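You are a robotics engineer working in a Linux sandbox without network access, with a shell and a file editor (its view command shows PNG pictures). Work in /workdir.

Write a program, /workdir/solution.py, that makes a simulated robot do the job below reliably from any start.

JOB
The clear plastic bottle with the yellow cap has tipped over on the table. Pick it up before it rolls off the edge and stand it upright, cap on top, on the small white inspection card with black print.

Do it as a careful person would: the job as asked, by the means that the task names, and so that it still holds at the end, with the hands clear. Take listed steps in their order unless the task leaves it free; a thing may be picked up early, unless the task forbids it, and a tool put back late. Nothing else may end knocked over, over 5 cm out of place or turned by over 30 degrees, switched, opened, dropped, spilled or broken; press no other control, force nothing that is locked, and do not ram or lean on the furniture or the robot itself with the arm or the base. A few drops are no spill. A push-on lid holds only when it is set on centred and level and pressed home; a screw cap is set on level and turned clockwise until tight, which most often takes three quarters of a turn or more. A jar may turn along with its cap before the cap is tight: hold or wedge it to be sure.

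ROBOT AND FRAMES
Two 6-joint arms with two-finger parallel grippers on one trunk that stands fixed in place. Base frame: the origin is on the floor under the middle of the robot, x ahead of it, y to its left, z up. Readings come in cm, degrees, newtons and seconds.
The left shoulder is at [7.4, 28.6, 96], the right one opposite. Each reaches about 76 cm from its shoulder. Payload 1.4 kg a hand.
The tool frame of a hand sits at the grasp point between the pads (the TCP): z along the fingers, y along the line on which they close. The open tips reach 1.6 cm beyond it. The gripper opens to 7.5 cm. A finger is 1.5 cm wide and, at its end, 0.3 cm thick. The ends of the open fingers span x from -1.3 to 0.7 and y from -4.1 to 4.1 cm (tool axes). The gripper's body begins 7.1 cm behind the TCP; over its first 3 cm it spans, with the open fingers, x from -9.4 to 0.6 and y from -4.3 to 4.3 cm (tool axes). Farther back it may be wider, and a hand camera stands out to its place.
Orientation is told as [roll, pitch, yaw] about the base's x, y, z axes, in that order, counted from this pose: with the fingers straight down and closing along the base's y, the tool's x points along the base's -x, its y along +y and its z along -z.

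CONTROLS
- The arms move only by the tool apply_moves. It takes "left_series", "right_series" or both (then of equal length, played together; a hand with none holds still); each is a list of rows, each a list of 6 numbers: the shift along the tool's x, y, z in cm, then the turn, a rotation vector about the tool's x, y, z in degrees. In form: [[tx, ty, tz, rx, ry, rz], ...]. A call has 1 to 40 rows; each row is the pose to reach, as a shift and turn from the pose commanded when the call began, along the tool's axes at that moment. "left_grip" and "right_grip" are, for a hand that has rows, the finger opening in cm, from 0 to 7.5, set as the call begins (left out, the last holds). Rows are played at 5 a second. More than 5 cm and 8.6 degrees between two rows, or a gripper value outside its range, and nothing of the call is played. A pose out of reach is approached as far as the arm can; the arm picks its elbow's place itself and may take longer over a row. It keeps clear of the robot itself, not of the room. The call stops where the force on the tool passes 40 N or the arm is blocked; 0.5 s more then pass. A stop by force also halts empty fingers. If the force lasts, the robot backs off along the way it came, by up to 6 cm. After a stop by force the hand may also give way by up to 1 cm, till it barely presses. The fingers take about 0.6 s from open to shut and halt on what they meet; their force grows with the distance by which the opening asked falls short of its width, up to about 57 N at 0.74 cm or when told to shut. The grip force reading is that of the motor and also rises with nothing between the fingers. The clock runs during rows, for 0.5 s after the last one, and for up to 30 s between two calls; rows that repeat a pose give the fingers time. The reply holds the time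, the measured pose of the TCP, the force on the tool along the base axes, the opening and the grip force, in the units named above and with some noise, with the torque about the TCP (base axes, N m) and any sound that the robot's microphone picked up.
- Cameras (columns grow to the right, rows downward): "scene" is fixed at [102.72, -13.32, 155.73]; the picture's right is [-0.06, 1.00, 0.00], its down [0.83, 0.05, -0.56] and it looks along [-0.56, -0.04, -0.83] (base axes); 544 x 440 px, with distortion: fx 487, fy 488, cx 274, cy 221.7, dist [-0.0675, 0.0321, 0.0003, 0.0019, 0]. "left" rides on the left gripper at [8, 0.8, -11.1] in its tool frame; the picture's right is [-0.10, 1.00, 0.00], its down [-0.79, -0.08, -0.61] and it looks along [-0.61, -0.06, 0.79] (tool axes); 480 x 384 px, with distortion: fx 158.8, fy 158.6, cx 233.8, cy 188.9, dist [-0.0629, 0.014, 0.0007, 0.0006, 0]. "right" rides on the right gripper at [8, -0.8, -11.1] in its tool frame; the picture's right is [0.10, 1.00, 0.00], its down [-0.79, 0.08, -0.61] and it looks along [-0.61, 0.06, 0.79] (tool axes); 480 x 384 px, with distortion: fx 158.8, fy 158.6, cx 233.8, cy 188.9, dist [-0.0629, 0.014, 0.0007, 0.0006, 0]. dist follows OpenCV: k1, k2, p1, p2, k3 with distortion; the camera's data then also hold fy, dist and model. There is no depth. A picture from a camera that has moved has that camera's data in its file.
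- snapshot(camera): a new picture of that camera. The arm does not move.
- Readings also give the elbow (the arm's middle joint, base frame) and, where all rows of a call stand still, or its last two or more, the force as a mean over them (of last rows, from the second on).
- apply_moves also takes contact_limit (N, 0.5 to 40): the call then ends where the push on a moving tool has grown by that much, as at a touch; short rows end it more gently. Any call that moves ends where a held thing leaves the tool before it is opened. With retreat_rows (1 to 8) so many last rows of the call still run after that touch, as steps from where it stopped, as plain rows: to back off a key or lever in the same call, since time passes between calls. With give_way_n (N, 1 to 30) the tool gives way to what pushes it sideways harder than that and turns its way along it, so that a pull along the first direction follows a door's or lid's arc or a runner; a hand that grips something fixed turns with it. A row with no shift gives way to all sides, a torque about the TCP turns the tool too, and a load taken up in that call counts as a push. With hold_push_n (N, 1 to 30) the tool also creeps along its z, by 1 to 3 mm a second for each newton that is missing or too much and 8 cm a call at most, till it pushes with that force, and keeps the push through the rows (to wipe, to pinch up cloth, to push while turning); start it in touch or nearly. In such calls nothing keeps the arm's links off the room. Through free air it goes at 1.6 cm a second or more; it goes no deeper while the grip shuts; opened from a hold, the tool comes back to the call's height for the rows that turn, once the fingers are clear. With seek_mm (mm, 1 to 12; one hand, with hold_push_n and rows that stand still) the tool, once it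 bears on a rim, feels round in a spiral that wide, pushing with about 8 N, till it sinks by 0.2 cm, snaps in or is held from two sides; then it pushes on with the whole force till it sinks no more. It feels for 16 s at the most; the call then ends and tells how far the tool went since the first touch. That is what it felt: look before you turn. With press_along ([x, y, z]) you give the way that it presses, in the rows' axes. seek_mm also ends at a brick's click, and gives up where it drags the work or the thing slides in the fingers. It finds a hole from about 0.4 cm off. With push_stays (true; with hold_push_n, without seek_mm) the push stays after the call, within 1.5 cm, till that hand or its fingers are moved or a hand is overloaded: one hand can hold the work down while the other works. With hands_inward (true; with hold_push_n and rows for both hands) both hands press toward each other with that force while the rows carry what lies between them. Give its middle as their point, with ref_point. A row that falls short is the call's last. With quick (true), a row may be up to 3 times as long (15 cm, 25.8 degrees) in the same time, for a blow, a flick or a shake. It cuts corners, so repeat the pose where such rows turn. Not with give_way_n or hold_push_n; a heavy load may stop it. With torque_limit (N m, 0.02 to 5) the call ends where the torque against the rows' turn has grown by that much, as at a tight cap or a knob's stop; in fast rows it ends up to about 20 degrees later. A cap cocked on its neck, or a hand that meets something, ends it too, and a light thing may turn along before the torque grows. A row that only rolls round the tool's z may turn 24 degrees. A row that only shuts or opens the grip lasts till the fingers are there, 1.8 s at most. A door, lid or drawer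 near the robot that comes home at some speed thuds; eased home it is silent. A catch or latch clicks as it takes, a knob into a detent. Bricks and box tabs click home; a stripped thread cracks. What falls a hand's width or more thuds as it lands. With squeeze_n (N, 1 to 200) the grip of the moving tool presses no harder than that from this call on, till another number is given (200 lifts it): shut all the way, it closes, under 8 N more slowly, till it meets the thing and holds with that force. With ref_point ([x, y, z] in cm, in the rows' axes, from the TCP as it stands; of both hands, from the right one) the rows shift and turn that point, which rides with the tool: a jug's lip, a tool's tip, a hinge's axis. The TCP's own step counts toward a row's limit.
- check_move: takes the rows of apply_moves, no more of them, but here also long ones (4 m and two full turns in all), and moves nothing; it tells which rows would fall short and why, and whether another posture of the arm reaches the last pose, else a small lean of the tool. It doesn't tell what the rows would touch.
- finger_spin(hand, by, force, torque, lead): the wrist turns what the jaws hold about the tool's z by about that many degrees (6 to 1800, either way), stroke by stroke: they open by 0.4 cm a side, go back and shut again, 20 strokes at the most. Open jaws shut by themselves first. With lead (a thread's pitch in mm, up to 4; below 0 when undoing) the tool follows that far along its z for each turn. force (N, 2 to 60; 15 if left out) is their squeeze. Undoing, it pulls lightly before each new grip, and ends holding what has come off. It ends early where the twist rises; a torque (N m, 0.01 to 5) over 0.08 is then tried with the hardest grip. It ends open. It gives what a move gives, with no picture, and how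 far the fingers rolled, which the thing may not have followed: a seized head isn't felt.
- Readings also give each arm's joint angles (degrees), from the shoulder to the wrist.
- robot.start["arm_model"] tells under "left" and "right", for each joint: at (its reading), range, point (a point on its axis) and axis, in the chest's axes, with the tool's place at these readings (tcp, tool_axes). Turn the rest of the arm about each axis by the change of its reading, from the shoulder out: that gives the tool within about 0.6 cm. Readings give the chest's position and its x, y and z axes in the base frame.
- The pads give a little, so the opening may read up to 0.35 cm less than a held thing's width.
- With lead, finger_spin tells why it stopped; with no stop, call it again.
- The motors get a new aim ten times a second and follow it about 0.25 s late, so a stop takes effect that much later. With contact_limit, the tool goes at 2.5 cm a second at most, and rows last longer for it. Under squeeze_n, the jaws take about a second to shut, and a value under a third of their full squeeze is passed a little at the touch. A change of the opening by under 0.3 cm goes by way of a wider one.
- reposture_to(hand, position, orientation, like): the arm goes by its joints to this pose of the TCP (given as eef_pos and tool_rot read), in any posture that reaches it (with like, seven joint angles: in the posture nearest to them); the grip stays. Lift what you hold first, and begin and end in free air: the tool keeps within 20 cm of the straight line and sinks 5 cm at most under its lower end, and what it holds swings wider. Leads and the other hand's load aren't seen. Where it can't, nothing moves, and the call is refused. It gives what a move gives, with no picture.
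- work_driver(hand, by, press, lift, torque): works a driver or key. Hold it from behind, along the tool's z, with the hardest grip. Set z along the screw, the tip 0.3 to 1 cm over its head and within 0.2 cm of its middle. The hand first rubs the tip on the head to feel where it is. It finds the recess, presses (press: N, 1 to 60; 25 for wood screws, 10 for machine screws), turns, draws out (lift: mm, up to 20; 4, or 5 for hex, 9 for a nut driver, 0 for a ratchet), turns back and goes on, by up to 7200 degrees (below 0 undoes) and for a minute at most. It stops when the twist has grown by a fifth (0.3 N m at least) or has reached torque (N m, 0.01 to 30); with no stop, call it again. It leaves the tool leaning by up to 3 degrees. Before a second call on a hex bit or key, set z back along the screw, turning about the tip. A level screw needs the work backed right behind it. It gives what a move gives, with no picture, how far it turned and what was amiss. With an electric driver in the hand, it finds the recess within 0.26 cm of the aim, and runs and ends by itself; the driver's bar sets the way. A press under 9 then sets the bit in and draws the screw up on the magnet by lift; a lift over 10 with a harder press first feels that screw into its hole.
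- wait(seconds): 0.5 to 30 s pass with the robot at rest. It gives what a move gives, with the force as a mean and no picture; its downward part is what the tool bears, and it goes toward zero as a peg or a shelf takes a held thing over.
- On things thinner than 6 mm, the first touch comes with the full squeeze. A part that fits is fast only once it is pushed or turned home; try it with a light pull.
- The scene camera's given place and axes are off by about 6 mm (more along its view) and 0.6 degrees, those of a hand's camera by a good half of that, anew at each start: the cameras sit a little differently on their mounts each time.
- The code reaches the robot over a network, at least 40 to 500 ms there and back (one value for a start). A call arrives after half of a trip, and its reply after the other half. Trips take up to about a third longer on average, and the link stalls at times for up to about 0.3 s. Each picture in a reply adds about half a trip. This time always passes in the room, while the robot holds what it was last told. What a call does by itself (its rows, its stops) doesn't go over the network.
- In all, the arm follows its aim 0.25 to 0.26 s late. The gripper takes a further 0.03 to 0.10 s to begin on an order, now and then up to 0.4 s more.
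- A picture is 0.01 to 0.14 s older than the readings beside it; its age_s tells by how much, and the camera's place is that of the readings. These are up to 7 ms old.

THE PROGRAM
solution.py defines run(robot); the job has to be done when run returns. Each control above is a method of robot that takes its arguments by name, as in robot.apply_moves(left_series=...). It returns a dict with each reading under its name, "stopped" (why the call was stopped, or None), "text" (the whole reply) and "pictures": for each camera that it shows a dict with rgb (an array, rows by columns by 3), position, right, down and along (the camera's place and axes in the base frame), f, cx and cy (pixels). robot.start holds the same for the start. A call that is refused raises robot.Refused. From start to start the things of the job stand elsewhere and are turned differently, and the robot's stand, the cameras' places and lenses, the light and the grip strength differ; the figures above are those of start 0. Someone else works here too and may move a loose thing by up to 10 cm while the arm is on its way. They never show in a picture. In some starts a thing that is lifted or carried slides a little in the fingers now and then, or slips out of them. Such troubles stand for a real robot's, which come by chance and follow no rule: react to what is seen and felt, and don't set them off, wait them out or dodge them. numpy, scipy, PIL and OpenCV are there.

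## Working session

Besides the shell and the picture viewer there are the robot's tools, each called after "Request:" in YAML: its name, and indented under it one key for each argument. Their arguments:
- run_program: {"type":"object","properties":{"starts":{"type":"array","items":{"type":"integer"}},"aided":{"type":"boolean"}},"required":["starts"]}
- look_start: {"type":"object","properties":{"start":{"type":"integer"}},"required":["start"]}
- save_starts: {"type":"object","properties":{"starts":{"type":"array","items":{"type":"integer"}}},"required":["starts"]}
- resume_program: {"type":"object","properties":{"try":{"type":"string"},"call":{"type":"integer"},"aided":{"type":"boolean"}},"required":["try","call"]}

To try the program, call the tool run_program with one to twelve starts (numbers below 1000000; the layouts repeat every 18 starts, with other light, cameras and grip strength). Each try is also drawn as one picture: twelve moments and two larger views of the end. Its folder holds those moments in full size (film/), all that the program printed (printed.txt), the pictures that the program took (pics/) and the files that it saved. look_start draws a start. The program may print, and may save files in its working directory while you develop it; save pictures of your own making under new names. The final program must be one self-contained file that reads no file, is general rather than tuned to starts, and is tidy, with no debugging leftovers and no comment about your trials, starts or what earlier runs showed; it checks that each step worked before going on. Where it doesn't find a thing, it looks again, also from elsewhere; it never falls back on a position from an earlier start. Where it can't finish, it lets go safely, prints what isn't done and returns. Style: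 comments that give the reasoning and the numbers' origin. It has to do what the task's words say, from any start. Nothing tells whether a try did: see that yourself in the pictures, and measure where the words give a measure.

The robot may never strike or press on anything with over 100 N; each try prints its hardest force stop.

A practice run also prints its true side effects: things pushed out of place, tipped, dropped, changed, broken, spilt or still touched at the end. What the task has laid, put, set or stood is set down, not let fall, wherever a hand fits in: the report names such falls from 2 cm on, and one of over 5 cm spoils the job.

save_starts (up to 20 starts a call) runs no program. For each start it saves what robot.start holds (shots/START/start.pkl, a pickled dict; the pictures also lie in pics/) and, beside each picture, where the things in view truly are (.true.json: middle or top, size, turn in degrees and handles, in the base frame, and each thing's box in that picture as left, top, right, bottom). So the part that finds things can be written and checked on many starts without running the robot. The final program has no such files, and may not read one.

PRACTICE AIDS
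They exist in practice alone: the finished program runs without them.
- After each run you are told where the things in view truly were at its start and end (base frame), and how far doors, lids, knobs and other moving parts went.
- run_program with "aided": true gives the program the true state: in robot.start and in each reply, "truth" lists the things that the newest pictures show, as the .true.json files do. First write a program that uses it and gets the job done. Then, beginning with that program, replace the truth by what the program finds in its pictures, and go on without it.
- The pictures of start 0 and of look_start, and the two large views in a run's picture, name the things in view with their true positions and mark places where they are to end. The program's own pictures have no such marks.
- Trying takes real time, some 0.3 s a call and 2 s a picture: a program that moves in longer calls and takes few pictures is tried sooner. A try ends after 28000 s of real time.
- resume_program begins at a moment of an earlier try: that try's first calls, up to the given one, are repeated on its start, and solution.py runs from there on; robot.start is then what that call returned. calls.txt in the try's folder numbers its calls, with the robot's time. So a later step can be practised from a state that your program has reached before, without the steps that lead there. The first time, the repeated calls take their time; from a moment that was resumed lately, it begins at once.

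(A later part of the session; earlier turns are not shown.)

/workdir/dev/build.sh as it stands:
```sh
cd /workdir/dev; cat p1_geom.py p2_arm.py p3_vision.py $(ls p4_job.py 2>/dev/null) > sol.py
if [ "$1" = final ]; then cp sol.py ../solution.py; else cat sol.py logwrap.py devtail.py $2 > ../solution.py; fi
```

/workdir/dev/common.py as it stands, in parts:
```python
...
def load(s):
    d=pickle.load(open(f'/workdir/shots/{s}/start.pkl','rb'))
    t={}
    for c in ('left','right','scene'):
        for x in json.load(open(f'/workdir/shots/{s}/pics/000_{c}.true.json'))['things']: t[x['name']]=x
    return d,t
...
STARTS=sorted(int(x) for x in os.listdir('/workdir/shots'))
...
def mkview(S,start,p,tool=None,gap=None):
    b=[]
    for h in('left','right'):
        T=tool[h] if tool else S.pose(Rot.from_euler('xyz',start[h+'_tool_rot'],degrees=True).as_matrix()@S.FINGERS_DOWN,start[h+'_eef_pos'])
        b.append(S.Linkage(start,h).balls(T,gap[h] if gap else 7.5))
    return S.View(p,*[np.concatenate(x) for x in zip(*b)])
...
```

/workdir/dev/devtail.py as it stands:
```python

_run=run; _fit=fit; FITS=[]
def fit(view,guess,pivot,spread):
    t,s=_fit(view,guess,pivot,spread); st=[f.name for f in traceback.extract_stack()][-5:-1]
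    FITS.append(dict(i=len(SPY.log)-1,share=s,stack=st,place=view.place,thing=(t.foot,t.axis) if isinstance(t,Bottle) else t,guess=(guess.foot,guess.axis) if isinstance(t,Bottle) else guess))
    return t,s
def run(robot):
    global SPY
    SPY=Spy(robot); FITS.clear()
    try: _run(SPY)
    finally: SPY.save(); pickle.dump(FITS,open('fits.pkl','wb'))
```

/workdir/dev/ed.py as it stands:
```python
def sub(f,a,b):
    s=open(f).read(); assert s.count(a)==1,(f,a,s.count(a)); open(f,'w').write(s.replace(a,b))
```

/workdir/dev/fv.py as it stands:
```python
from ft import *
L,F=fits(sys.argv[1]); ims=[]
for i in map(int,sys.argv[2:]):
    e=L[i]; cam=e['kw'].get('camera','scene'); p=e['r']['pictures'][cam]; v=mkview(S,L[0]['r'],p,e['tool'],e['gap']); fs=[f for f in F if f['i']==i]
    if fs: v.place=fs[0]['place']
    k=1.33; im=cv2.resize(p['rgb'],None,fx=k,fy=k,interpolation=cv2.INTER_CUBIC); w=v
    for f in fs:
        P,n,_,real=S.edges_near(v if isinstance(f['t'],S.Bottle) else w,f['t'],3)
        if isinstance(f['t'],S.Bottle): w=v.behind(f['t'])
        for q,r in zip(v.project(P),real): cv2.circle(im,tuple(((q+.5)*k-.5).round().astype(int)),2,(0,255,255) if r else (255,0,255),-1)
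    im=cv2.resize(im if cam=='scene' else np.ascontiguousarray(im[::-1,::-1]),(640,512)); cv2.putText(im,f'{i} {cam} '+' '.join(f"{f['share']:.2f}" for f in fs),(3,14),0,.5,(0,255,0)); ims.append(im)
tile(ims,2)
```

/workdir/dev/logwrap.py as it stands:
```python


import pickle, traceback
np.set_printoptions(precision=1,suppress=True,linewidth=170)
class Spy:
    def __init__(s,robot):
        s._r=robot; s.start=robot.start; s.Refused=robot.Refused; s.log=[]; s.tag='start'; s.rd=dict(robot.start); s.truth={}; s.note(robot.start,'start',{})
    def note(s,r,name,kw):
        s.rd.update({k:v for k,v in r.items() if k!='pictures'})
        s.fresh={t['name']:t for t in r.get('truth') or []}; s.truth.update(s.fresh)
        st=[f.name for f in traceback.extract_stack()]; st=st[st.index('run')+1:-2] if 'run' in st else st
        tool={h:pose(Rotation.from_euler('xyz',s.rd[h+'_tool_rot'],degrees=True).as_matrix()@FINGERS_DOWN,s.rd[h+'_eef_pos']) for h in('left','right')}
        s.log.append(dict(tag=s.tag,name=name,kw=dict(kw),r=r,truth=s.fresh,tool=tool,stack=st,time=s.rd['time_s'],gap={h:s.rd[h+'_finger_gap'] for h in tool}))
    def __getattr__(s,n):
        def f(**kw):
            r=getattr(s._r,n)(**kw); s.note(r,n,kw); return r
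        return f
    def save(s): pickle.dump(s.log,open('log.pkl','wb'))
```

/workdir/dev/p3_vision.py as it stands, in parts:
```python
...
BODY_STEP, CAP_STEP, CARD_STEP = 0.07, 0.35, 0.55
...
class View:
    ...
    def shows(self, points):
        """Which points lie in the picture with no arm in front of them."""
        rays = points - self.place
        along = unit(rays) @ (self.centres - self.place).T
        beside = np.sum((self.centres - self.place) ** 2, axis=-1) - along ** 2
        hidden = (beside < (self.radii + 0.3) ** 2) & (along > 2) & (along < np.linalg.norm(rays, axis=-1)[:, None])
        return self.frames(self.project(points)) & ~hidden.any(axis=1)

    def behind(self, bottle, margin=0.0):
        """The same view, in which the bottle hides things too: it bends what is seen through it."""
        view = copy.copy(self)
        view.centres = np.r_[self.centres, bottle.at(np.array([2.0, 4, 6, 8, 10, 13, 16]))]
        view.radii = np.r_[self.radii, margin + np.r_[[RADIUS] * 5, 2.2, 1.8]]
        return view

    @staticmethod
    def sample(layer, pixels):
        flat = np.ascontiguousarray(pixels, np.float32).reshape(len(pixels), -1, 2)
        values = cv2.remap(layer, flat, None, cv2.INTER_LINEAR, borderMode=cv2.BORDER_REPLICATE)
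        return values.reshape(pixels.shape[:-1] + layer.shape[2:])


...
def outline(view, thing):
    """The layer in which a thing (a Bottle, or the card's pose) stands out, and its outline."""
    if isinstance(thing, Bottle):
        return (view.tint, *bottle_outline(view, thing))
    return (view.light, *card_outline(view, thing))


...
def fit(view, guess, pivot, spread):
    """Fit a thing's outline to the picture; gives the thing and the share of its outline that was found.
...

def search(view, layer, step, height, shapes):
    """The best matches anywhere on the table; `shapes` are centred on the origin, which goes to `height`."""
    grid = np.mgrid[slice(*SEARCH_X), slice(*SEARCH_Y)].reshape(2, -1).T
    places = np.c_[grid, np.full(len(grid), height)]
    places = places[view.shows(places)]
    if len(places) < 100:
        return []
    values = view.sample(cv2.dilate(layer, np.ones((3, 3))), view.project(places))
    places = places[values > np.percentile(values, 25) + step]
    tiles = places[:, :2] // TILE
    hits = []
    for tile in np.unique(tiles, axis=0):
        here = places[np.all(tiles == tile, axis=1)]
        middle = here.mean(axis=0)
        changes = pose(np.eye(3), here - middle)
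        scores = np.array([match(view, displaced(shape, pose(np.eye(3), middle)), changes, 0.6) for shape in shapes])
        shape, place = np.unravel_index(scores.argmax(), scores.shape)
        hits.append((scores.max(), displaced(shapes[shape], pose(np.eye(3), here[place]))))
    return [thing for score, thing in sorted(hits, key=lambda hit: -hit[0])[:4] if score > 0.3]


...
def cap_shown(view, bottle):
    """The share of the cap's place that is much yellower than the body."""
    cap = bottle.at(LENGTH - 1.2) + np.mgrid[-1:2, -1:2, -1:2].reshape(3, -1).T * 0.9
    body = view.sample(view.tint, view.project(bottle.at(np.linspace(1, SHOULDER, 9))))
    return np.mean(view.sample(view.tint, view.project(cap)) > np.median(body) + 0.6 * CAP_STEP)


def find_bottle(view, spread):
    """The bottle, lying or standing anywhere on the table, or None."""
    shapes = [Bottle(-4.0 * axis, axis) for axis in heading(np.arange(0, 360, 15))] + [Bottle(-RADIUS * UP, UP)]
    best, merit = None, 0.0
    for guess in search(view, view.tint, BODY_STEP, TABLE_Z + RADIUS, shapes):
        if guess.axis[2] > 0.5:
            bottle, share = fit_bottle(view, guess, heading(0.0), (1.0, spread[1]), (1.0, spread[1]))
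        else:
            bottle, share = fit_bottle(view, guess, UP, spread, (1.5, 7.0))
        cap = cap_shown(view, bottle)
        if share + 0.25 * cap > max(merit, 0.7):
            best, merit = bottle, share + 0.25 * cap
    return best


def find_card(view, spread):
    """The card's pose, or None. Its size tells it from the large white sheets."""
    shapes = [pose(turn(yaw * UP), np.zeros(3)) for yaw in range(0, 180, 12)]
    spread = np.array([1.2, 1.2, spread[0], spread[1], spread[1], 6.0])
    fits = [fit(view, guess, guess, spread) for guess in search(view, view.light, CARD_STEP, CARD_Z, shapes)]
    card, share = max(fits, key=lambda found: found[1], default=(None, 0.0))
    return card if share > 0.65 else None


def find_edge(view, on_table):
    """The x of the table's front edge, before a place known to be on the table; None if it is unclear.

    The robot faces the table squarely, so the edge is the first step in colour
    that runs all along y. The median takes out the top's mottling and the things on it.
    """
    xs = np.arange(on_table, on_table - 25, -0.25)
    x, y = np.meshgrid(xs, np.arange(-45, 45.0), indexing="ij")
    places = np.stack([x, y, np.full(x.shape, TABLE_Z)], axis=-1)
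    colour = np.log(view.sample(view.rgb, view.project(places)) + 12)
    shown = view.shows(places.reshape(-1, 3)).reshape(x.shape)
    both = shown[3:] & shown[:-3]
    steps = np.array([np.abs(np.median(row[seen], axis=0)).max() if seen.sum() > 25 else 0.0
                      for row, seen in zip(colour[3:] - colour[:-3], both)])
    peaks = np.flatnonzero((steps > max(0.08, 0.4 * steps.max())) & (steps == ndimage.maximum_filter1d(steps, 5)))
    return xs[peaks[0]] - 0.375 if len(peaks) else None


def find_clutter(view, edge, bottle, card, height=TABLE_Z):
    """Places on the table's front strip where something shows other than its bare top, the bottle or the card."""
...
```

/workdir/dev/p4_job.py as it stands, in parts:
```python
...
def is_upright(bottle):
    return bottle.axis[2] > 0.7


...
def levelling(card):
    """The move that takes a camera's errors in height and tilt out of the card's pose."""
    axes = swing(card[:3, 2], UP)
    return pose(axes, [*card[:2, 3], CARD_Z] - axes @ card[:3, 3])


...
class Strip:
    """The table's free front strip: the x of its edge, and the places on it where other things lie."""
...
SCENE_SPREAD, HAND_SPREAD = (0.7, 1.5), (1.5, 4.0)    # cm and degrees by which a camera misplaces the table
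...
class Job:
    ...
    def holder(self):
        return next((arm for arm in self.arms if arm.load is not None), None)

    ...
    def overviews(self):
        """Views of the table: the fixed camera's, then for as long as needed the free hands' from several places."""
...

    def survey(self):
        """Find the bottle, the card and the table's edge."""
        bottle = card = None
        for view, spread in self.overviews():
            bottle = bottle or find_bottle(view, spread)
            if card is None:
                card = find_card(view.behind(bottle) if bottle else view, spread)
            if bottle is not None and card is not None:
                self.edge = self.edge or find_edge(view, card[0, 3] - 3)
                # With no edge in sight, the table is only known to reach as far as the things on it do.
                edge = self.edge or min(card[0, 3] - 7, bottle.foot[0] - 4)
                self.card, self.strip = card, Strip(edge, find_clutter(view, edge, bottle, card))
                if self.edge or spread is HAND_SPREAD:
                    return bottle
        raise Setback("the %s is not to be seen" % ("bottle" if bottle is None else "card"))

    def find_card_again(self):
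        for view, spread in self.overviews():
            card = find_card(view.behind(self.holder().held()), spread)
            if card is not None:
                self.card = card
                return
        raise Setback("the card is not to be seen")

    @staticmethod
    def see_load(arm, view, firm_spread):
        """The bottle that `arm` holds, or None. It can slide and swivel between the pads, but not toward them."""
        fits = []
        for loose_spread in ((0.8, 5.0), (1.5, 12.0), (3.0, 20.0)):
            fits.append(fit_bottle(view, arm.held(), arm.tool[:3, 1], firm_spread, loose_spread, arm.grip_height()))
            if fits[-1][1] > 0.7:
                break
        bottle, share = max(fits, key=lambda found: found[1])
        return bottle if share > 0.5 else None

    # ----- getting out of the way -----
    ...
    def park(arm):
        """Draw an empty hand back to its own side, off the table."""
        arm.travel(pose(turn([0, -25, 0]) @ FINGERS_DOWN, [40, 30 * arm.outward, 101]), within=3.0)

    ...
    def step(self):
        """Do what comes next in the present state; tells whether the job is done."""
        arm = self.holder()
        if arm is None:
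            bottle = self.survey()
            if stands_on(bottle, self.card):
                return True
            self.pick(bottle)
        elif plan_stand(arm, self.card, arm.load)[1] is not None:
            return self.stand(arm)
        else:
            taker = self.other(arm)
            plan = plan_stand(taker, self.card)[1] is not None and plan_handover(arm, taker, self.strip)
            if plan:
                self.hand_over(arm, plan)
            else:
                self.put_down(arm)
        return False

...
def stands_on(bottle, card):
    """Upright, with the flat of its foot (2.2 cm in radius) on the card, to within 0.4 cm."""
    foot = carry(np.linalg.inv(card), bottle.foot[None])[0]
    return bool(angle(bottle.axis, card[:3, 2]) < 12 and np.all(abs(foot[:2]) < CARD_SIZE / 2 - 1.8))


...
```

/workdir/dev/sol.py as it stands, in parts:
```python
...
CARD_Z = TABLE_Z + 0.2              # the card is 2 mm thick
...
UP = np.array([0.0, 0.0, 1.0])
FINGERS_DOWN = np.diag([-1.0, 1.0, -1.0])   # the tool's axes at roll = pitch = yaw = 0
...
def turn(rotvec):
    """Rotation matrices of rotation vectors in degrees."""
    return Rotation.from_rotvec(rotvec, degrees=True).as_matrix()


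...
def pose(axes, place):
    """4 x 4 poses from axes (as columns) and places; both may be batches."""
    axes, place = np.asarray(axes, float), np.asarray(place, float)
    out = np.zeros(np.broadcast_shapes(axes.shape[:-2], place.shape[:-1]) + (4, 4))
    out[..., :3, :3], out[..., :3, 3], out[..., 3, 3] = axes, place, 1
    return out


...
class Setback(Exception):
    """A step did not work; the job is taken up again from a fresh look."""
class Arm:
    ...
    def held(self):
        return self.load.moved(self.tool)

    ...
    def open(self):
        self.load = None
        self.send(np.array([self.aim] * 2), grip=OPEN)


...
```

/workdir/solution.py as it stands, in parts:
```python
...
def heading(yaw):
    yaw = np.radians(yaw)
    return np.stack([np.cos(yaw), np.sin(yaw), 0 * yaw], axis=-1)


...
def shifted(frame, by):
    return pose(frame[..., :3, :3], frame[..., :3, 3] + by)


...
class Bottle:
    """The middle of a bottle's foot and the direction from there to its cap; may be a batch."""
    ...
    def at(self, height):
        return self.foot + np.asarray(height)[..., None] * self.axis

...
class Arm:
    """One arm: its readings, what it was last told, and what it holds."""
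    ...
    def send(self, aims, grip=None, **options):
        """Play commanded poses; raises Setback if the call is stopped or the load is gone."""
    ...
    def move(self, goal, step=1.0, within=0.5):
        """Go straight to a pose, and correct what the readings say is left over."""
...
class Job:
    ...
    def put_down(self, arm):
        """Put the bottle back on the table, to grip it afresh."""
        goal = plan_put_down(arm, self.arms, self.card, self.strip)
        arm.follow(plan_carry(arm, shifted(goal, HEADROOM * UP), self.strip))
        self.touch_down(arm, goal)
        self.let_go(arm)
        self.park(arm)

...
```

Request:
run_program:
  starts: [27,28,38,48,49,50,51,52,53,55,57,63]
  aided: true

```text
start 27: the program ran to its end; ended at 73 s after 31 calls; force stops 0; side effects: none; picture: runs/012_start27/film.png
truly, at the start (base frame, cm): cleaner bottle middle [77.8, 21.9, 78.8], turned -90.0 degrees; inspection card middle [73.7, -14.0, 76.1], turned -161.0 degrees
truly, at the end (base frame, cm): cleaner bottle middle [74.0, -13.9, 85.0], turned -145.0 degrees; inspection card middle [73.6, -14.1, 76.1], turned -161.0 degrees; pen middle [66.5, 22.6, 76.4], turned -90.0 degrees; bottle cap middle [74.0, -13.9, 93.2], turned -145.0 degrees
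The bottle stands on the card.

start 28: the program ran to its end; ended at 73 s after 31 calls; force stops 0; side effects: none; picture: runs/012_start28/film.png
truly, at the start (base frame, cm): cleaner bottle middle [72.7, 13.1, 78.8], turned -90.0 degrees; inspection card middle [63.2, -19.4, 76.1], turned 165.0 degrees; pen middle [61.5, 13.8, 76.4], turned -90.0 degrees
truly, at the end (base frame, cm): cleaner bottle middle [63.2, -19.4, 85.0], turned -151.0 degrees; inspection card middle [63.0, -19.4, 76.1], turned 165.0 degrees; bottle cap middle [63.2, -19.4, 93.2], turned -151.0 degrees; pen middle [61.5, 13.8, 76.4], turned -90.0 degrees
The bottle stands on the card.

start 38: the program ran to its end; ended at 69 s after 31 calls; force stops 0; side effects: none; picture: runs/012_start38/film.png
truly, at the start (base frame, cm): cleaner bottle middle [72.8, -1.4, 78.8], turned -90.0 degrees; inspection card middle [73.9, -17.5, 76.1], turned -165.0 degrees; pen middle [61.5, -0.7, 76.4], turned -90.0 degrees
truly, at the end (base frame, cm): cleaner bottle middle [74.9, -17.4, 85.0], turned -149.0 degrees; inspection card middle [74.0, -17.5, 76.1], turned -165.0 degrees; bottle cap middle [74.9, -17.4, 93.2], turned -149.0 degrees; pen middle [61.5, -0.7, 76.4], turned -90.0 degrees
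The bottle stands on the card.

start 48: the program ran to its end; ended at 60 s after 32 calls; force stops 0; side effects: none; picture: runs/012_start48/film.png
truly, at the start (base frame, cm): cleaner bottle middle [72.7, -0.9, 78.9], turned -89.0 degrees; inspection card middle [72.9, -14.1, 76.1], turned -164.0 degrees; pen middle [61.5, -0.1, 76.4], turned -90.0 degrees
truly, at the end (base frame, cm): cleaner bottle middle [73.0, -13.9, 85.0], turned -124.0 degrees; inspection card middle [72.8, -14.2, 76.1], turned -164.0 degrees; bottle cap middle [73.0, -13.9, 93.2], turned -124.0 degrees; pen middle [61.5, -0.1, 76.4], turned -90.0 degrees
The bottle stands on the card.

start 49: the program ran to its end; ended at 62 s after 31 calls; force stops 0; side effects: none; picture: runs/012_start49/film.png
truly, at the start (base frame, cm): cleaner bottle middle [72.8, 0.9, 78.8], turned -90.0 degrees; inspection card middle [74.8, -23.4, 76.1], turned -178.0 degrees; pen middle [61.5, 1.6, 76.4], turned -90.0 degrees
truly, at the end (base frame, cm): cleaner bottle middle [75.0, -23.2, 85.0], turned -150.0 degrees; inspection card middle [74.9, -23.4, 76.1], turned -178.0 degrees; bottle cap middle [75.0, -23.2, 93.2], turned -150.0 degrees; pen middle [61.5, 1.6, 76.4], turned -90.0 degrees
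The bottle stands on the card.

start 50: the program ran to its end; ended at 62 s after 31 calls; force stops 0; side effects: none; picture: runs/012_start50/film.png
truly, at the start (base frame, cm): cleaner bottle middle [72.7, 11.9, 78.8], turned -90.0 degrees; inspection card middle [70.1, -11.4, 76.1], turned 32.0 degrees; pen middle [61.5, 12.7, 76.4], turned -90.0 degrees
truly, at the end (base frame, cm): cleaner bottle middle [70.2, -11.3, 85.0], turned -142.0 degrees; inspection card middle [70.3, -11.4, 76.1], turned 32.0 degrees; bottle cap middle [70.2, -11.3, 93.2], turned -142.0 degrees; pen middle [61.5, 12.7, 76.4], turned -90.0 degrees
The bottle stands on the card.

start 51: the program ran to its end; ended at 94 s after 54 calls; force stops 0; side effects: none; picture: runs/012_start51/film.png
truly, at the start (base frame, cm): cleaner bottle middle [72.8, 3.3, 78.8], turned -89.0 degrees; inspection card middle [69.6, -14.5, 76.1], turned -70.0 degrees
truly, at the end (base frame, cm): cleaner bottle middle [69.6, -14.3, 85.0], turned 151.0 degrees; inspection card middle [69.6, -14.5, 76.1], turned -70.0 degrees; bottle cap middle [69.6, -14.3, 93.2], turned 151.0 degrees; pen middle [61.5, 4.0, 76.4], turned -90.0 degrees
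Setback: the bottle slipped out of the left hand.
Setback: the card is no longer where it was seen.
The bottle stands on the card.

start 52: the program ran to its end; ended at 65 s after 31 calls; force stops 0; side effects: none; picture: runs/012_start52/film.png
truly, at the start (base frame, cm): cleaner bottle middle [67.8, 24.5, 78.8], turned -90.0 degrees; inspection card middle [58.8, 6.9, 76.1], turned -26.0 degrees; pen middle [56.5, 25.3, 76.4], turned -90.0 degrees
truly, at the end (base frame, cm): cleaner bottle middle [58.8, 7.1, 85.0], turned -125.0 degrees; inspection card middle [58.8, 6.9, 76.1], turned -26.0 degrees; pen middle [56.5, 25.3, 76.4], turned -90.0 degrees; bottle cap middle [58.8, 7.1, 93.2], turned -125.0 degrees
The bottle stands on the card.

start 53: the program ran to its end; ended at 58 s after 31 calls; force stops 0; side effects: none; picture: runs/012_start53/film.png
truly, at the start (base frame, cm): cleaner bottle middle [72.8, 14.8, 78.8], turned -89.0 degrees; inspection card middle [71.2, -6.1, 76.1], turned 157.0 degrees; pen middle [61.5, 15.5, 76.4], turned -90.0 degrees
truly, at the end (base frame, cm): cleaner bottle middle [71.5, -5.9, 85.0], turned -135.0 degrees; inspection card middle [71.2, -6.1, 76.1], turned 157.0 degrees; pen middle [61.5, 15.5, 76.4], turned -90.0 degrees; bottle cap middle [71.5, -5.9, 93.2], turned -135.0 degrees
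The bottle stands on the card.

start 55: the program ran to its end; ended at 66 s after 31 calls; force stops 0; side effects: none; picture: runs/012_start55/film.png
truly, at the start (base frame, cm): cleaner bottle middle [72.8, 19.4, 78.8], turned -90.0 degrees; inspection card middle [67.4, 1.0, 76.1], turned -148.0 degrees; pen middle [61.5, 20.2, 76.4], turned -90.0 degrees
truly, at the end (base frame, cm): cleaner bottle middle [67.8, 1.2, 85.0], turned -129.0 degrees; inspection card middle [67.4, 1.1, 76.1], turned -148.0 degrees; pen middle [61.5, 20.2, 76.4], turned -90.0 degrees; bottle cap middle [67.8, 1.2, 93.2], turned -129.0 degrees
The bottle stands on the card.

start 57: the program ran to its end; ended at 59 s after 30 calls; force stops 0; side effects: none; picture: runs/012_start57/film.png
truly, at the start (base frame, cm): cleaner bottle middle [67.8, 18.5, 78.8], turned -90.0 degrees; inspection card middle [58.3, -15.7, 76.1], turned 118.0 degrees; pen middle [56.5, 19.3, 76.4], turned -90.0 degrees
truly, at the end (base frame, cm): cleaner bottle middle [58.5, -15.6, 85.0], turned -144.0 degrees; inspection card middle [57.9, -15.8, 76.1], turned 118.0 degrees; bottle cap middle [58.5, -15.6, 93.2], turned -144.0 degrees; pen middle [56.5, 19.3, 76.4], turned -90.0 degrees
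The bottle stands on the card.

start 63: the program ran to its end; ended at 58 s after 31 calls; force stops 0; side effects: none; picture: runs/012_start63/film.png
truly, at the start (base frame, cm): cleaner bottle middle [77.8, 21.9, 78.8], turned -90.0 degrees; inspection card middle [73.7, -14.0, 76.1], turned -161.0 degrees
truly, at the end (base frame, cm): cleaner bottle middle [73.9, -13.9, 85.0], turned -146.0 degrees; inspection card middle [73.5, -14.1, 76.1], turned -161.0 degrees; pen middle [66.5, 22.6, 76.4], turned -90.0 degrees; bottle cap middle [73.9, -13.9, 93.2], turned -146.0 degrees
The bottle stands on the card.
```

```bash
cd /workdir/dev && python st.py '012*' | sed 's/np.float64//g'; python tl.py 012_start51 5 46 | grep -v -e park | cut -c1-175; python ft.py 012_start51 28 50 | cut -c1-150
```

```text
012_start27 tilt [None, 1, 3] z [0, 2.0, 0.1] swivel [1.8 0.9] share [(0.86), (0.84), (1.0), (1.0)] card n [-0.8 -0.1] off [0.4 0.2]
012_start28 tilt [None, 4, 6] z [0, 2.2, 0.2] swivel [0.3 2.1] share [(0.82), (0.79), (1.0), (1.0)] card n [2.2 1.5] off [0.2 0. ]
012_start38 tilt [None, 4, 5] z [0, 2.1, 0.2] swivel [2.5 0.9] share [(0.83), (0.83), (0.9), (1.0)] card n [-2.7  1.5] off [0.9 0.1]
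012_start48 tilt [None, 2, 3] z [0, 2.4, 0.1] swivel [0. 1.] share [(0.88), (0.8), (1.0), (1.0)] card n [-0.2 -1.5] off [0.2 0.3]
012_start49 tilt [None, 2, 4] z [0, 2.4, 0.1] swivel [0.5 1.6] share [(0.83), (0.89), (0.92), (1.0)] card n [-1.2  1.9] off [0.1 0.2]
012_start50 tilt [None, 3, 6] z [0, 2.2, 0.2] swivel [5.3 2. ] share [(0.81), (0.79), (1.0), (1.0)] card n [2.1 1.1] off [-0.1  0.1]
012_start51 tilt [7, 2, 2] z [4.9, 2.1, 0.1] swivel [-0.7 -0.6] share [(0.85), (0.85), (1.0), (1.0)] card n [ 2.8 -1.5] off [0.  0.2]
012_start52 tilt [None, 2, 3] z [0, 2.0, 0.1] swivel [3.1 0.6] share [(0.87), (0.9), (1.0), (1.0)] card n [ 0.8 -1.3] off [0.  0.2]
012_start53 tilt [None, 1, 4] z [0, 1.6, 0.1] swivel [2.1 1.2] share [(0.85), (0.87), (1.0), (1.0)] card n [ 1.7 -1.3] off [0.3 0.2]
012_start55 tilt [None, 2, 5] z [0, 2.6, 0.2] swivel [0.5 2.1] share [(0.89), (0.92), (1.0), (1.0)] card n [ 0. -3.] off [0.4 0.1]
012_start57 tilt [None, 2, 4] z [0, 2.0, 0.1] swivel [2.2 1.5] share [(0.86), (0.76), (1.0), (1.0)] card n [-2.5 -1.3] off [0.6 0.2]
012_start63 tilt [None, 1, 3] z [0, 2.0, 0.1] swivel [1.4 1. ] share [(0.88), (0.86), (1.0), (1.0)] card n [-1.1 -0.6] off [0.4 0.2]
5 step/pick/move l 10.5 7 [67.4  2.8 79.7] gap 7.5 ([72.8, 3.3, 78.8], -89.0, 91) [-2.2  0.2  5. ]   
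6 step/pick/shut l 12.1 4 [67.5  2.8 79.8] gap 5.55 ([72.8, 3.2, 78.8], -89.0, 91) [-2.1  0.1  5. ]   
7 step/pick l 13.6 4 [67.3  2.8 82.8] gap 5.55 ([72.6, 3.3, 81.3], -90.0, 95) [-1.8  0.3  5.3]   
8 step/hand_over l 17.3 26 [69.7  2.4 85.2] gap 0.04 ([73.9, 3.9, 78.9], -110.0, 90) [4.8 3.2 5.3]  stopped in row 15 (left hand): the held thing left the tool; the comma 
9 clear_away/open l 18.6 2 [69.7  2.4 85.3] gap 7.46 ([73.9, 3.9, 78.9], -110.0, 90) [4.8 3.2 5.2]   
10 clear_away l 20.2 5 [63.9  5.6 88. ] gap 7.46 ([73.9, 3.9, 78.9], -110.0, 90) [ 4.7  3.3 12.4]   
13 step/survey/overviews/look snapshot ['scene']  
14 step/pick/send_free/travel l 30.3 13 [61.1  7.  91. ] gap 7.46 ([73.9, 3.9, 78.9], -110.0, 90) [ 1.1  1.6 17.8]   
15 step/pick/look snapshot ['left']  
16 step/pick/move l 32.3 6 [65.1  6.5 84.5] gap 7.46 ([73.9, 3.9, 78.9], -110.0, 90) [-1.3  0.3 10.7]   
17 step/pick/look snapshot ['left']  
18 step/pick/move l 34.5 7 [69.1  5.6 79.5] gap 7.46 ([73.9, 3.9, 78.9], -110.0, 90) [-2.7 -0.1  4.4]   
19 step/pick/shut l 36.0 4 [69.1  5.6 79.5] gap 5.7 ([74.0, 4.0, 78.9], -111.0, 90) [-2.7 -0.   4.4]   
20 step/pick l 37.4 4 [69.   5.8 82.2] gap 5.7 ([73.8, 4.1, 81.3], -111.0, 91) [-2.5 -0.1  4.5]   
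21 step/hand_over l 41.6 18 [64.6  2.7 84.8] gap 5.6 ([66.9, -1.6, 84.5], -161.0, 85) [-2.2  0.2  4.3]   
22 step/hand_over/travel r 44.8 13 [59.8 -8.4 88.1] gap 7.5 ([66.9, -1.6, 84.5], -161.0, 85) [-0.7 -2.2 10.2]   
23 step/hand_over/look snapshot ['right']  
24 step/hand_over l 46.7 5 [65.5  3.1 86.3] gap 5.56 ([67.6, -1.4, 86.8], -168.0, 77) [-2.3  0.   4.4]   
25 step/hand_over/travel r 47.8 3 [60.8 -8.2 88. ] gap 7.5 ([67.6, -1.4, 86.8], -168.0, 77) [-0.8  0.1  9.7]   
26 step/hand_over/look snapshot ['right']  
27 step/hand_over/move r 49.4 4 [64.7 -4.7 86.2] gap 7.5 ([67.6, -1.4, 86.8], -168.0, 77) [-0.2  1.2  4.2]   
28 step/hand_over/look snapshot ['right']  
29 step/hand_over/move r 51.6 7 [68.4 -0.  85.6] gap 7.5 ([67.6, -1.4, 86.8], -168.0, 77) [-0.4  0.9 -1.7]   
30 step/hand_over/shut r 53.1 4 [68.5  0.1 85.8] gap 5.53 ([67.6, -1.4, 86.7], -168.0, 77) [-0.3  0.6 -1.8]   
31 step/hand_over/open l 54.3 2 [65.8  3.  87.2] gap 7.48 ([67.5, -1.4, 86.4], -168.0, 78) [-0.9 -0.3  4.7]   
32 step/hand_over/clear_away l 55.8 5 [63.   9.  89.6] gap 7.48 ([67.5, -1.4, 86.3], -168.0, 78) [-1.  -0.4 11.8]   
34 step/stand r 66.2 32 [ 52.  -28.6  88.3] gap 5.5 ([50.8, -28.5, 89.9], 130.0, 7) [-1.  -0.1 -1.7]   
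35 step/stand/aim_at_card/look snapshot ['right']  
36 step/stand/find_card_again/overviews/look snapshot ['scene']  
37 step/stand/find_card_again/overviews/send_free/travel l 69.1 9 [ 54.4  17.8 100. ] gap 7.48 ([50.8, -28.5, 89.9], 130.0, 7) [  8.7 -46.3   6.2]   
38 step/stand/find_card_again/overviews/look snapshot ['left']  
39 clear_away l 71.1 5 [ 50.5  17.9 105.8] gap 7.48 ([50.8, -28.5, 89.9], 130.0, 7) [  8.8 -46.3  13.3]   
41 step/stand r 77.3 17 [ 67.2 -22.9  88.7] gap 5.5 ([66.2, -23.3, 90.1], 150.0, 9) [-0.8 -0.2 -1.6]   
42 step/stand/aim_at_card/look snapshot ['right']  
43 step/stand/move r 80.6 13 [ 70.  -14.1  85.8] gap 5.5 ([69.1, -14.5, 87.1], 151.0, 2) [-0.7 -0.1 -1.5]   
44 step/stand/aim_at_card/look snapshot ['right']  
45 step/stand/touch_down r 82.7 7 [ 70.2 -14.2  83.7] gap 5.5 ([69.2, -14.4, 85.1], 151.0, 1) [-0.6  0.1 -1.6]   
46 step/stand/touch_down r 83.9 3 [ 70.4 -14.   83.7] gap 5.5 ([69.5, -14.4, 85.1], 150.0, 2) [-0.8 -0.1 -1.5]  card->[69.9, -14.4, 76.1]  
28 right hand_over/fit_bottle 0.84 [65.02  6.9  84.33] [ 0.44 -0.89  0.15] from [64.92  6.54 84.06] mount [-0.1 -0.   0. ]
35 right see_load/fit_bottle 0.87 [ 52.16 -28.5   79.81] [-0.04 -0.    1.  ] from [ 51.95 -28.5   80.53] mount [-0.1  0.   0. ]
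35 right stand/aim_at_card 0.0 [ 51.17 -35.44  75.82] [-0.   -0.01  1.  ] from [ 51.17 -35.44  75.82] mount [-0.1  0.   0. ]
38 left find_card_again/find_card 1.0 [ 71.94 -14.91  77.57] [-0.05  0.03  1.  ] from [ 73.  -16.   76.2] mount [-0.1 -0.   0.4]
38 left find_card_again/find_card 1.0 [ 72.3  -15.33  77.23] [-0.07  0.03  1.  ] from [ 74.  -17.   76.2] mount [-0.1 -0.   0.4]
42 right see_load/fit_bottle 0.85 [ 67.53 -23.09  80.19] [-0.06  0.03  1.  ] from [ 67.45 -23.15  80.2 ] mount [-0.1  0.  -0. ]
42 right stand/aim_at_card 1.0 [ 69.44 -13.85  75.58] [ 0.05 -0.03  1.  ] from [ 71.94 -14.91  77.57] mount [-0.1  0.  -0. ]
44 right see_load/fit_bottle 0.85 [ 69.4  -13.93  77.29] [ 0.04 -0.02  1.  ] from [ 69.38 -13.93  77.27] mount [-0.1 -0.   0. ]
44 right stand/aim_at_card 1.0 [ 69.47 -13.95  75.42] [ 0.05 -0.03  1.  ] from [ 69.44 -13.85  75.58] mount [-0.1 -0.   0. ]
49 right let_go/fit_bottle 0.79 [ 69.73 -13.95  75.06] [ 0.09 -0.    1.  ] from [ 69.72 -14.05  75.26] mount [-0.1  0.   0. ]
```

```bash
cd /workdir/dev && python ft.py 012_start51 13 13 | cut -c1-150; python fv.py 012_start51 13 36 23 42
```

```text
13 scene find_bottle/fit_bottle 1.0 [65.5   5.47 78.78] [ 0.94 -0.35  0.  ] from [66.14  5.04 78.9 ] mount [0. 0. 0.]
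13 scene survey/find_card 0.8 [ 51.17 -35.44  75.82] [-0.   -0.01  1.  ] from [ 52.  -36.   76.2] mount [0. 0. 0.]
```

View /workdir/pics/a.png

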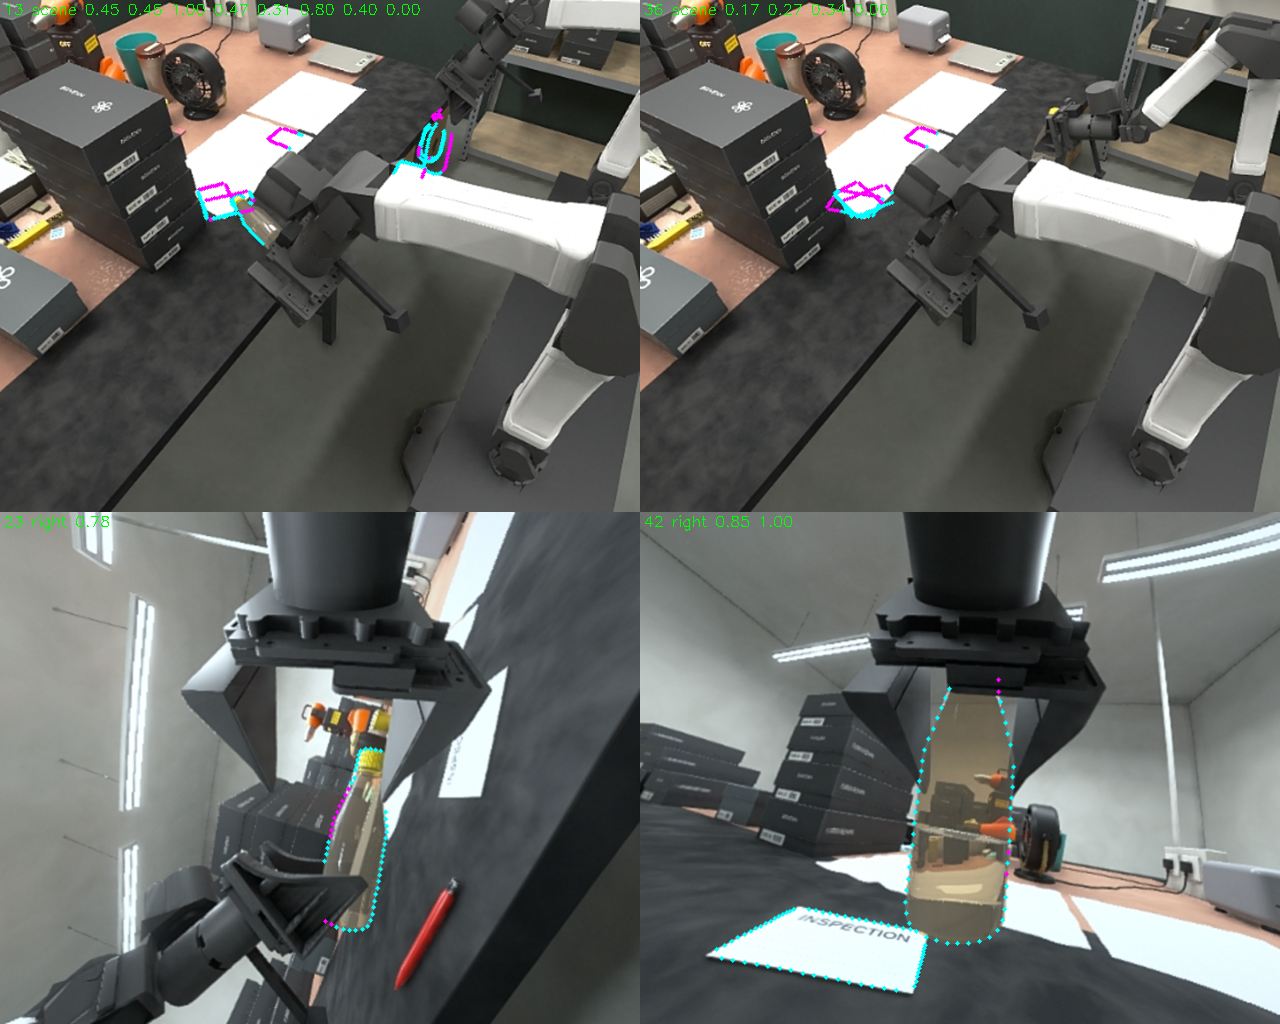

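```bash
cd /workdir/dev && python - <<'E'
from ed import sub
s=open('p3_vision.py').read()
a=s.index('def find_card('); b=s.index('def find_edge(')
s=s[:a]+'''def find_card(view, spread, last_seen):
    """The card's pose, or None.

    Any white corner makes half a card, so well over half of the outline has to
    be found. Less will do only to confirm that it lies where it was last seen.
    """
    shapes = [pose(turn(yaw * UP), np.zeros(3)) for yaw in range(0, 180, 12)]
    guesses = [(guess, 0.65) for guess in search(view, view.light, CARD_STEP, CARD_Z, shapes)]
    if last_seen is not None:
        guesses.append((last_seen, 0.3))
    for guess, needed in guesses:
        card, share = fit(view, guess, guess, np.array([1.2, 1.2, spread[0], spread[1], spread[1], 6.0]))
        if share > 0.75 and share * in_sight(view, card) > needed:
            return card
    return None


'''+s[b:]
s=s.replace('''def search(view, layer''','''def in_sight(view, thing):
    """The share of a thing's outline that is neither hidden nor outside the picture."""
    return view.shows(outline(view, thing)[1]).mean()


def search(view, layer''')
open('p3_vision.py','w').write(s)
sub('p3_vision.py','''        cap = cap_shown(view, bottle)
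        if share + 0.25 * cap > max(merit, 0.7):
            best, merit = bottle, share + 0.25 * cap
''','''        score = share * np.sqrt(in_sight(view, bottle)) + 0.25 * cap_shown(view, bottle)
        if score > merit:
            best, merit = bottle, score
''')
sub('p3_vision.py','    best, merit = None, 0.0\n','    best, merit = None, 0.75       # the outline laid on the wrong way round reaches about 0.6\n')
sub('p3_vision.py','[:4] if score > 0.3]','[:6] if score > 0.3]')
s=open('p4_job.py').read()
a=s.index('    def survey(self):'); b=s.index('    @staticmethod\n    def see_load')
s=s[:a]+'''    def survey(self):
        """Find the bottle, the card and the table's edge; also tells whether the bottle stands on the card."""
        found = None
        for view, spread in self.overviews():
            bottle = find_bottle(view, spread)
            card = self.locate_card(view.behind(bottle) if bottle else view, spread)
            if bottle and card is not None and stands_on(bottle, card):
                return bottle, True
            if bottle:
                found = bottle, view
            if found and self.card is not None:
                # An upright bottle may be on the card already, and an unclear edge may show from a hand.
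                if (card is not None or not is_upright(found[0])) and (self.edge or spread == HAND_SPREAD):
                    break
        if found is None or self.card is None:
            raise Setback("the %s is not to be seen" % ("card" if found else "bottle"))
        bottle, view = found
        # With no edge in sight, the table is only known to reach as far as the things on it do.
        edge = self.edge or min(self.card[0, 3] - 7, bottle.foot[0] - 4)
        self.strip = Strip(edge, find_clutter(view, edge, bottle, self.card))
        return bottle, False

    def locate_card(self, view, spread):
        card = find_card(view, spread, self.card)
        if card is not None:
            self.card = levelling(card) @ card
            self.edge = self.edge or find_edge(view, card[0, 3] - 3)
        return card

    def find_card_again(self):
        bottle = self.holder().held()
        if all(self.locate_card(view.behind(bottle), spread) is None for view, spread in self.overviews()):
            raise Setback("the card is not to be seen")

'''+s[b:]
open('p4_job.py','w').write(s)
sub('p4_job.py','''            bottle = self.survey()
            if stands_on(bottle, self.card):
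                return True''','''            bottle, done = self.survey()
            if done:
                return True''')
sub('p4_job.py','pose(turn([0, -25, 0]) @ FINGERS_DOWN, [40, 30 * arm.outward, 101])','pose(turn([0, -15, 0]) @ FINGERS_DOWN, [34, 30 * arm.outward, 100])')
E
sh build.sh; cat ev1.py | head -30
```

```text
from common import *; import sol as S,time,sys
from multiprocessing import Pool
def one(s):
    d,t=load(s); v=mkview(S,d,d['pictures']['scene']); t0=time.time()
    b=S.find_bottle(v,(.7,2.)); t1=time.time(); c=S.find_card(v,(.7,1.)); t2=time.time()
    B=np.array(t['cleaner bottle']['centre']); C=t['inspection card']
    eb=np.r_[b.at(8.8)-B,np.degrees(np.arctan2(b.axis[1],b.axis[0])),np.degrees(b.axis[2])] if b else np.full(5,np.nan)
    ec=np.r_[c[:3,3]-C['centre'],(np.degrees(np.arctan2(c[1,0],c[0,0]))-C['yaw']+90)%180-90] if c is not None else np.full(4,np.nan)
    e=S.find_edge(v,min(B[0]-9,C['centre'][0]-3)); e=np.nan if e is None else e-(B[0]-14.8)
    sh=S.fit_bottle(v,b,S.UP,(.3,1),(.3,1))[1] if b else 0; sc=S.fit(v,c,c,np.ones(6)*.2)[1] if c is not None else 0
    return np.r_[s,eb,ec,e,sh*10,(S.cap_shown(v,b) if b else 0)*10,sc*10,t1-t0,t2-t1]
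if __name__=='__main__':
    R=np.array(Pool(2).map(one,STARTS))
    print('mean',np.nanmean(R,0)); print('std ',np.nanstd(R,0))
    for r in R:
        if np.isnan(r).any() or np.abs(r[[1,2,6,7,10]]).max()>1.6 or abs(r[4])>3 or r[11]<7.5 or r[13]<9: print(r)
```

```bash
cd /workdir/dev && cat > ev1.py <<'E'
from common import *; import sol as S,time,sys
from multiprocessing import Pool
def one(s):
    d,t=load(s); v=mkview(S,d,d['pictures']['scene']); t0=time.time(); rec=[]; f0=S.fit
    def f(*a):
        r=f0(*a); rec.append((a[0],)+r); return r
    S.fit=f; b=S.find_bottle(v,S.SCENE_SPREAD); c=S.find_card(v.behind(b) if b else v,S.SCENE_SPREAD,None); S.fit=f0
    B=np.array(t['cleaner bottle']['centre']); C=np.array(t['inspection card']['centre'])
    T=[0,0,0,0]
    for w,x,sh in rec:
        if isinstance(x,S.Bottle):
            k=0 if np.linalg.norm(x.at(8.8)-B)<3.5 and x.axis[0]>.98 else 1; T[k]=max(T[k],sh*np.sqrt(S.in_sight(w,x))+.25*S.cap_shown(w,x))
        else:
            k=2 if np.linalg.norm(x[:3,3]-C)<3.5 else 3; T[k]=max(T[k],sh*S.in_sight(w,x))
    return np.r_[s,T,time.time()-t0]
if __name__=='__main__':
    np.set_printoptions(precision=2); R=np.array(Pool(2).map(one,STARTS))
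    print('start, bottle true/false, card true/false, time'); print(R.mean(0))
    for r in R:
        if r[1]<.95 or r[2]>.68 or r[3]<.9 or r[4]>.55: print(r)
E
python ev1.py
cat > inject.py <<'E'

# practice only: faults put in on purpose to exercise the recovery paths
import zlib
_run2=run
def run(robot):
    rng=np.random.default_rng(zlib.crc32(robot.start['pictures']['scene']['rgb'].tobytes())+SEED)
    test=TESTS[rng.integers(len(TESTS))]; once=[True]; keep={k:getattr(Job,k) for k in('survey','touch_down','step','aim_at_card')}; fol=Arm.follow
    by=heading(rng.uniform(0,360))*rng.uniform(3,10); part=rng.uniform(.3,1)
    print('TEST',test,by[:2] if test in('bottle','card') else round(part,2))
    def first():
        was=once[0]; once[0]=False; return was
    def survey(self):
        b,done=keep['survey'](self)
        if test=='bottle' and first(): b=Bottle(b.foot+by*[-1 if by[0]>2 else 1,1,1],b.axis)
        if test=='card' and first(): self.card=shifted(self.card,by*[-1 if self.card[0,3]+by[0]>76 else 1,1,1])
        return b,done
    def touch_down(arm,goal):
        if test=='beside' and first():
            goal=shifted(goal,np.array([0,-11.5,0])); arm.move(shifted(goal,2*UP))
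        return keep['touch_down'](arm,goal)
    def follow(self,path,resting=False):
        if self.load is not None and len(path)>15 and test==self.side and first():
            n=int(len(path)*part); fol(self,path[:n]); load=self.load; self.load=None
            self.send(np.array([self.aim]*3),grip=6.6); self.send(np.array([self.aim]*3),grip=0.0); self.load=load; path=path[n-1:]
        return fol(self,path,resting)
    def step(self):
        if test=='put' and self.holder() is not None and first(): self.put_down(self.holder()); return False
        return keep['step'](self)
    Job.survey=survey; Job.touch_down=staticmethod(touch_down); Job.step=step; Arm.follow=follow
    try: _run2(robot)
    finally:
        Job.survey=keep['survey']; Job.touch_down=staticmethod(keep['touch_down']); Job.step=keep['step']; Arm.follow=fol
E
cat > inj.sh <<'E'
cd /workdir/dev; sh build.sh dev inject.py; echo "TESTS='$1'.split(','); SEED=${2:-0}" >> ../solution.py
E
sh inj.sh bottle,card,beside,put
```

```text
start, bottle true/false, card true/false, time
[30.48  1.16  0.45  1.    0.    1.  ]
[14.    0.84  0.44  1.    0.    0.74]
[16.    0.78  0.55  1.    0.    0.94]
[32.    1.21  0.5   0.81  0.    1.35]
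[52.    0.78  0.48  1.    0.    0.73]
[88.    0.59  0.55  1.    0.    0.77]
```

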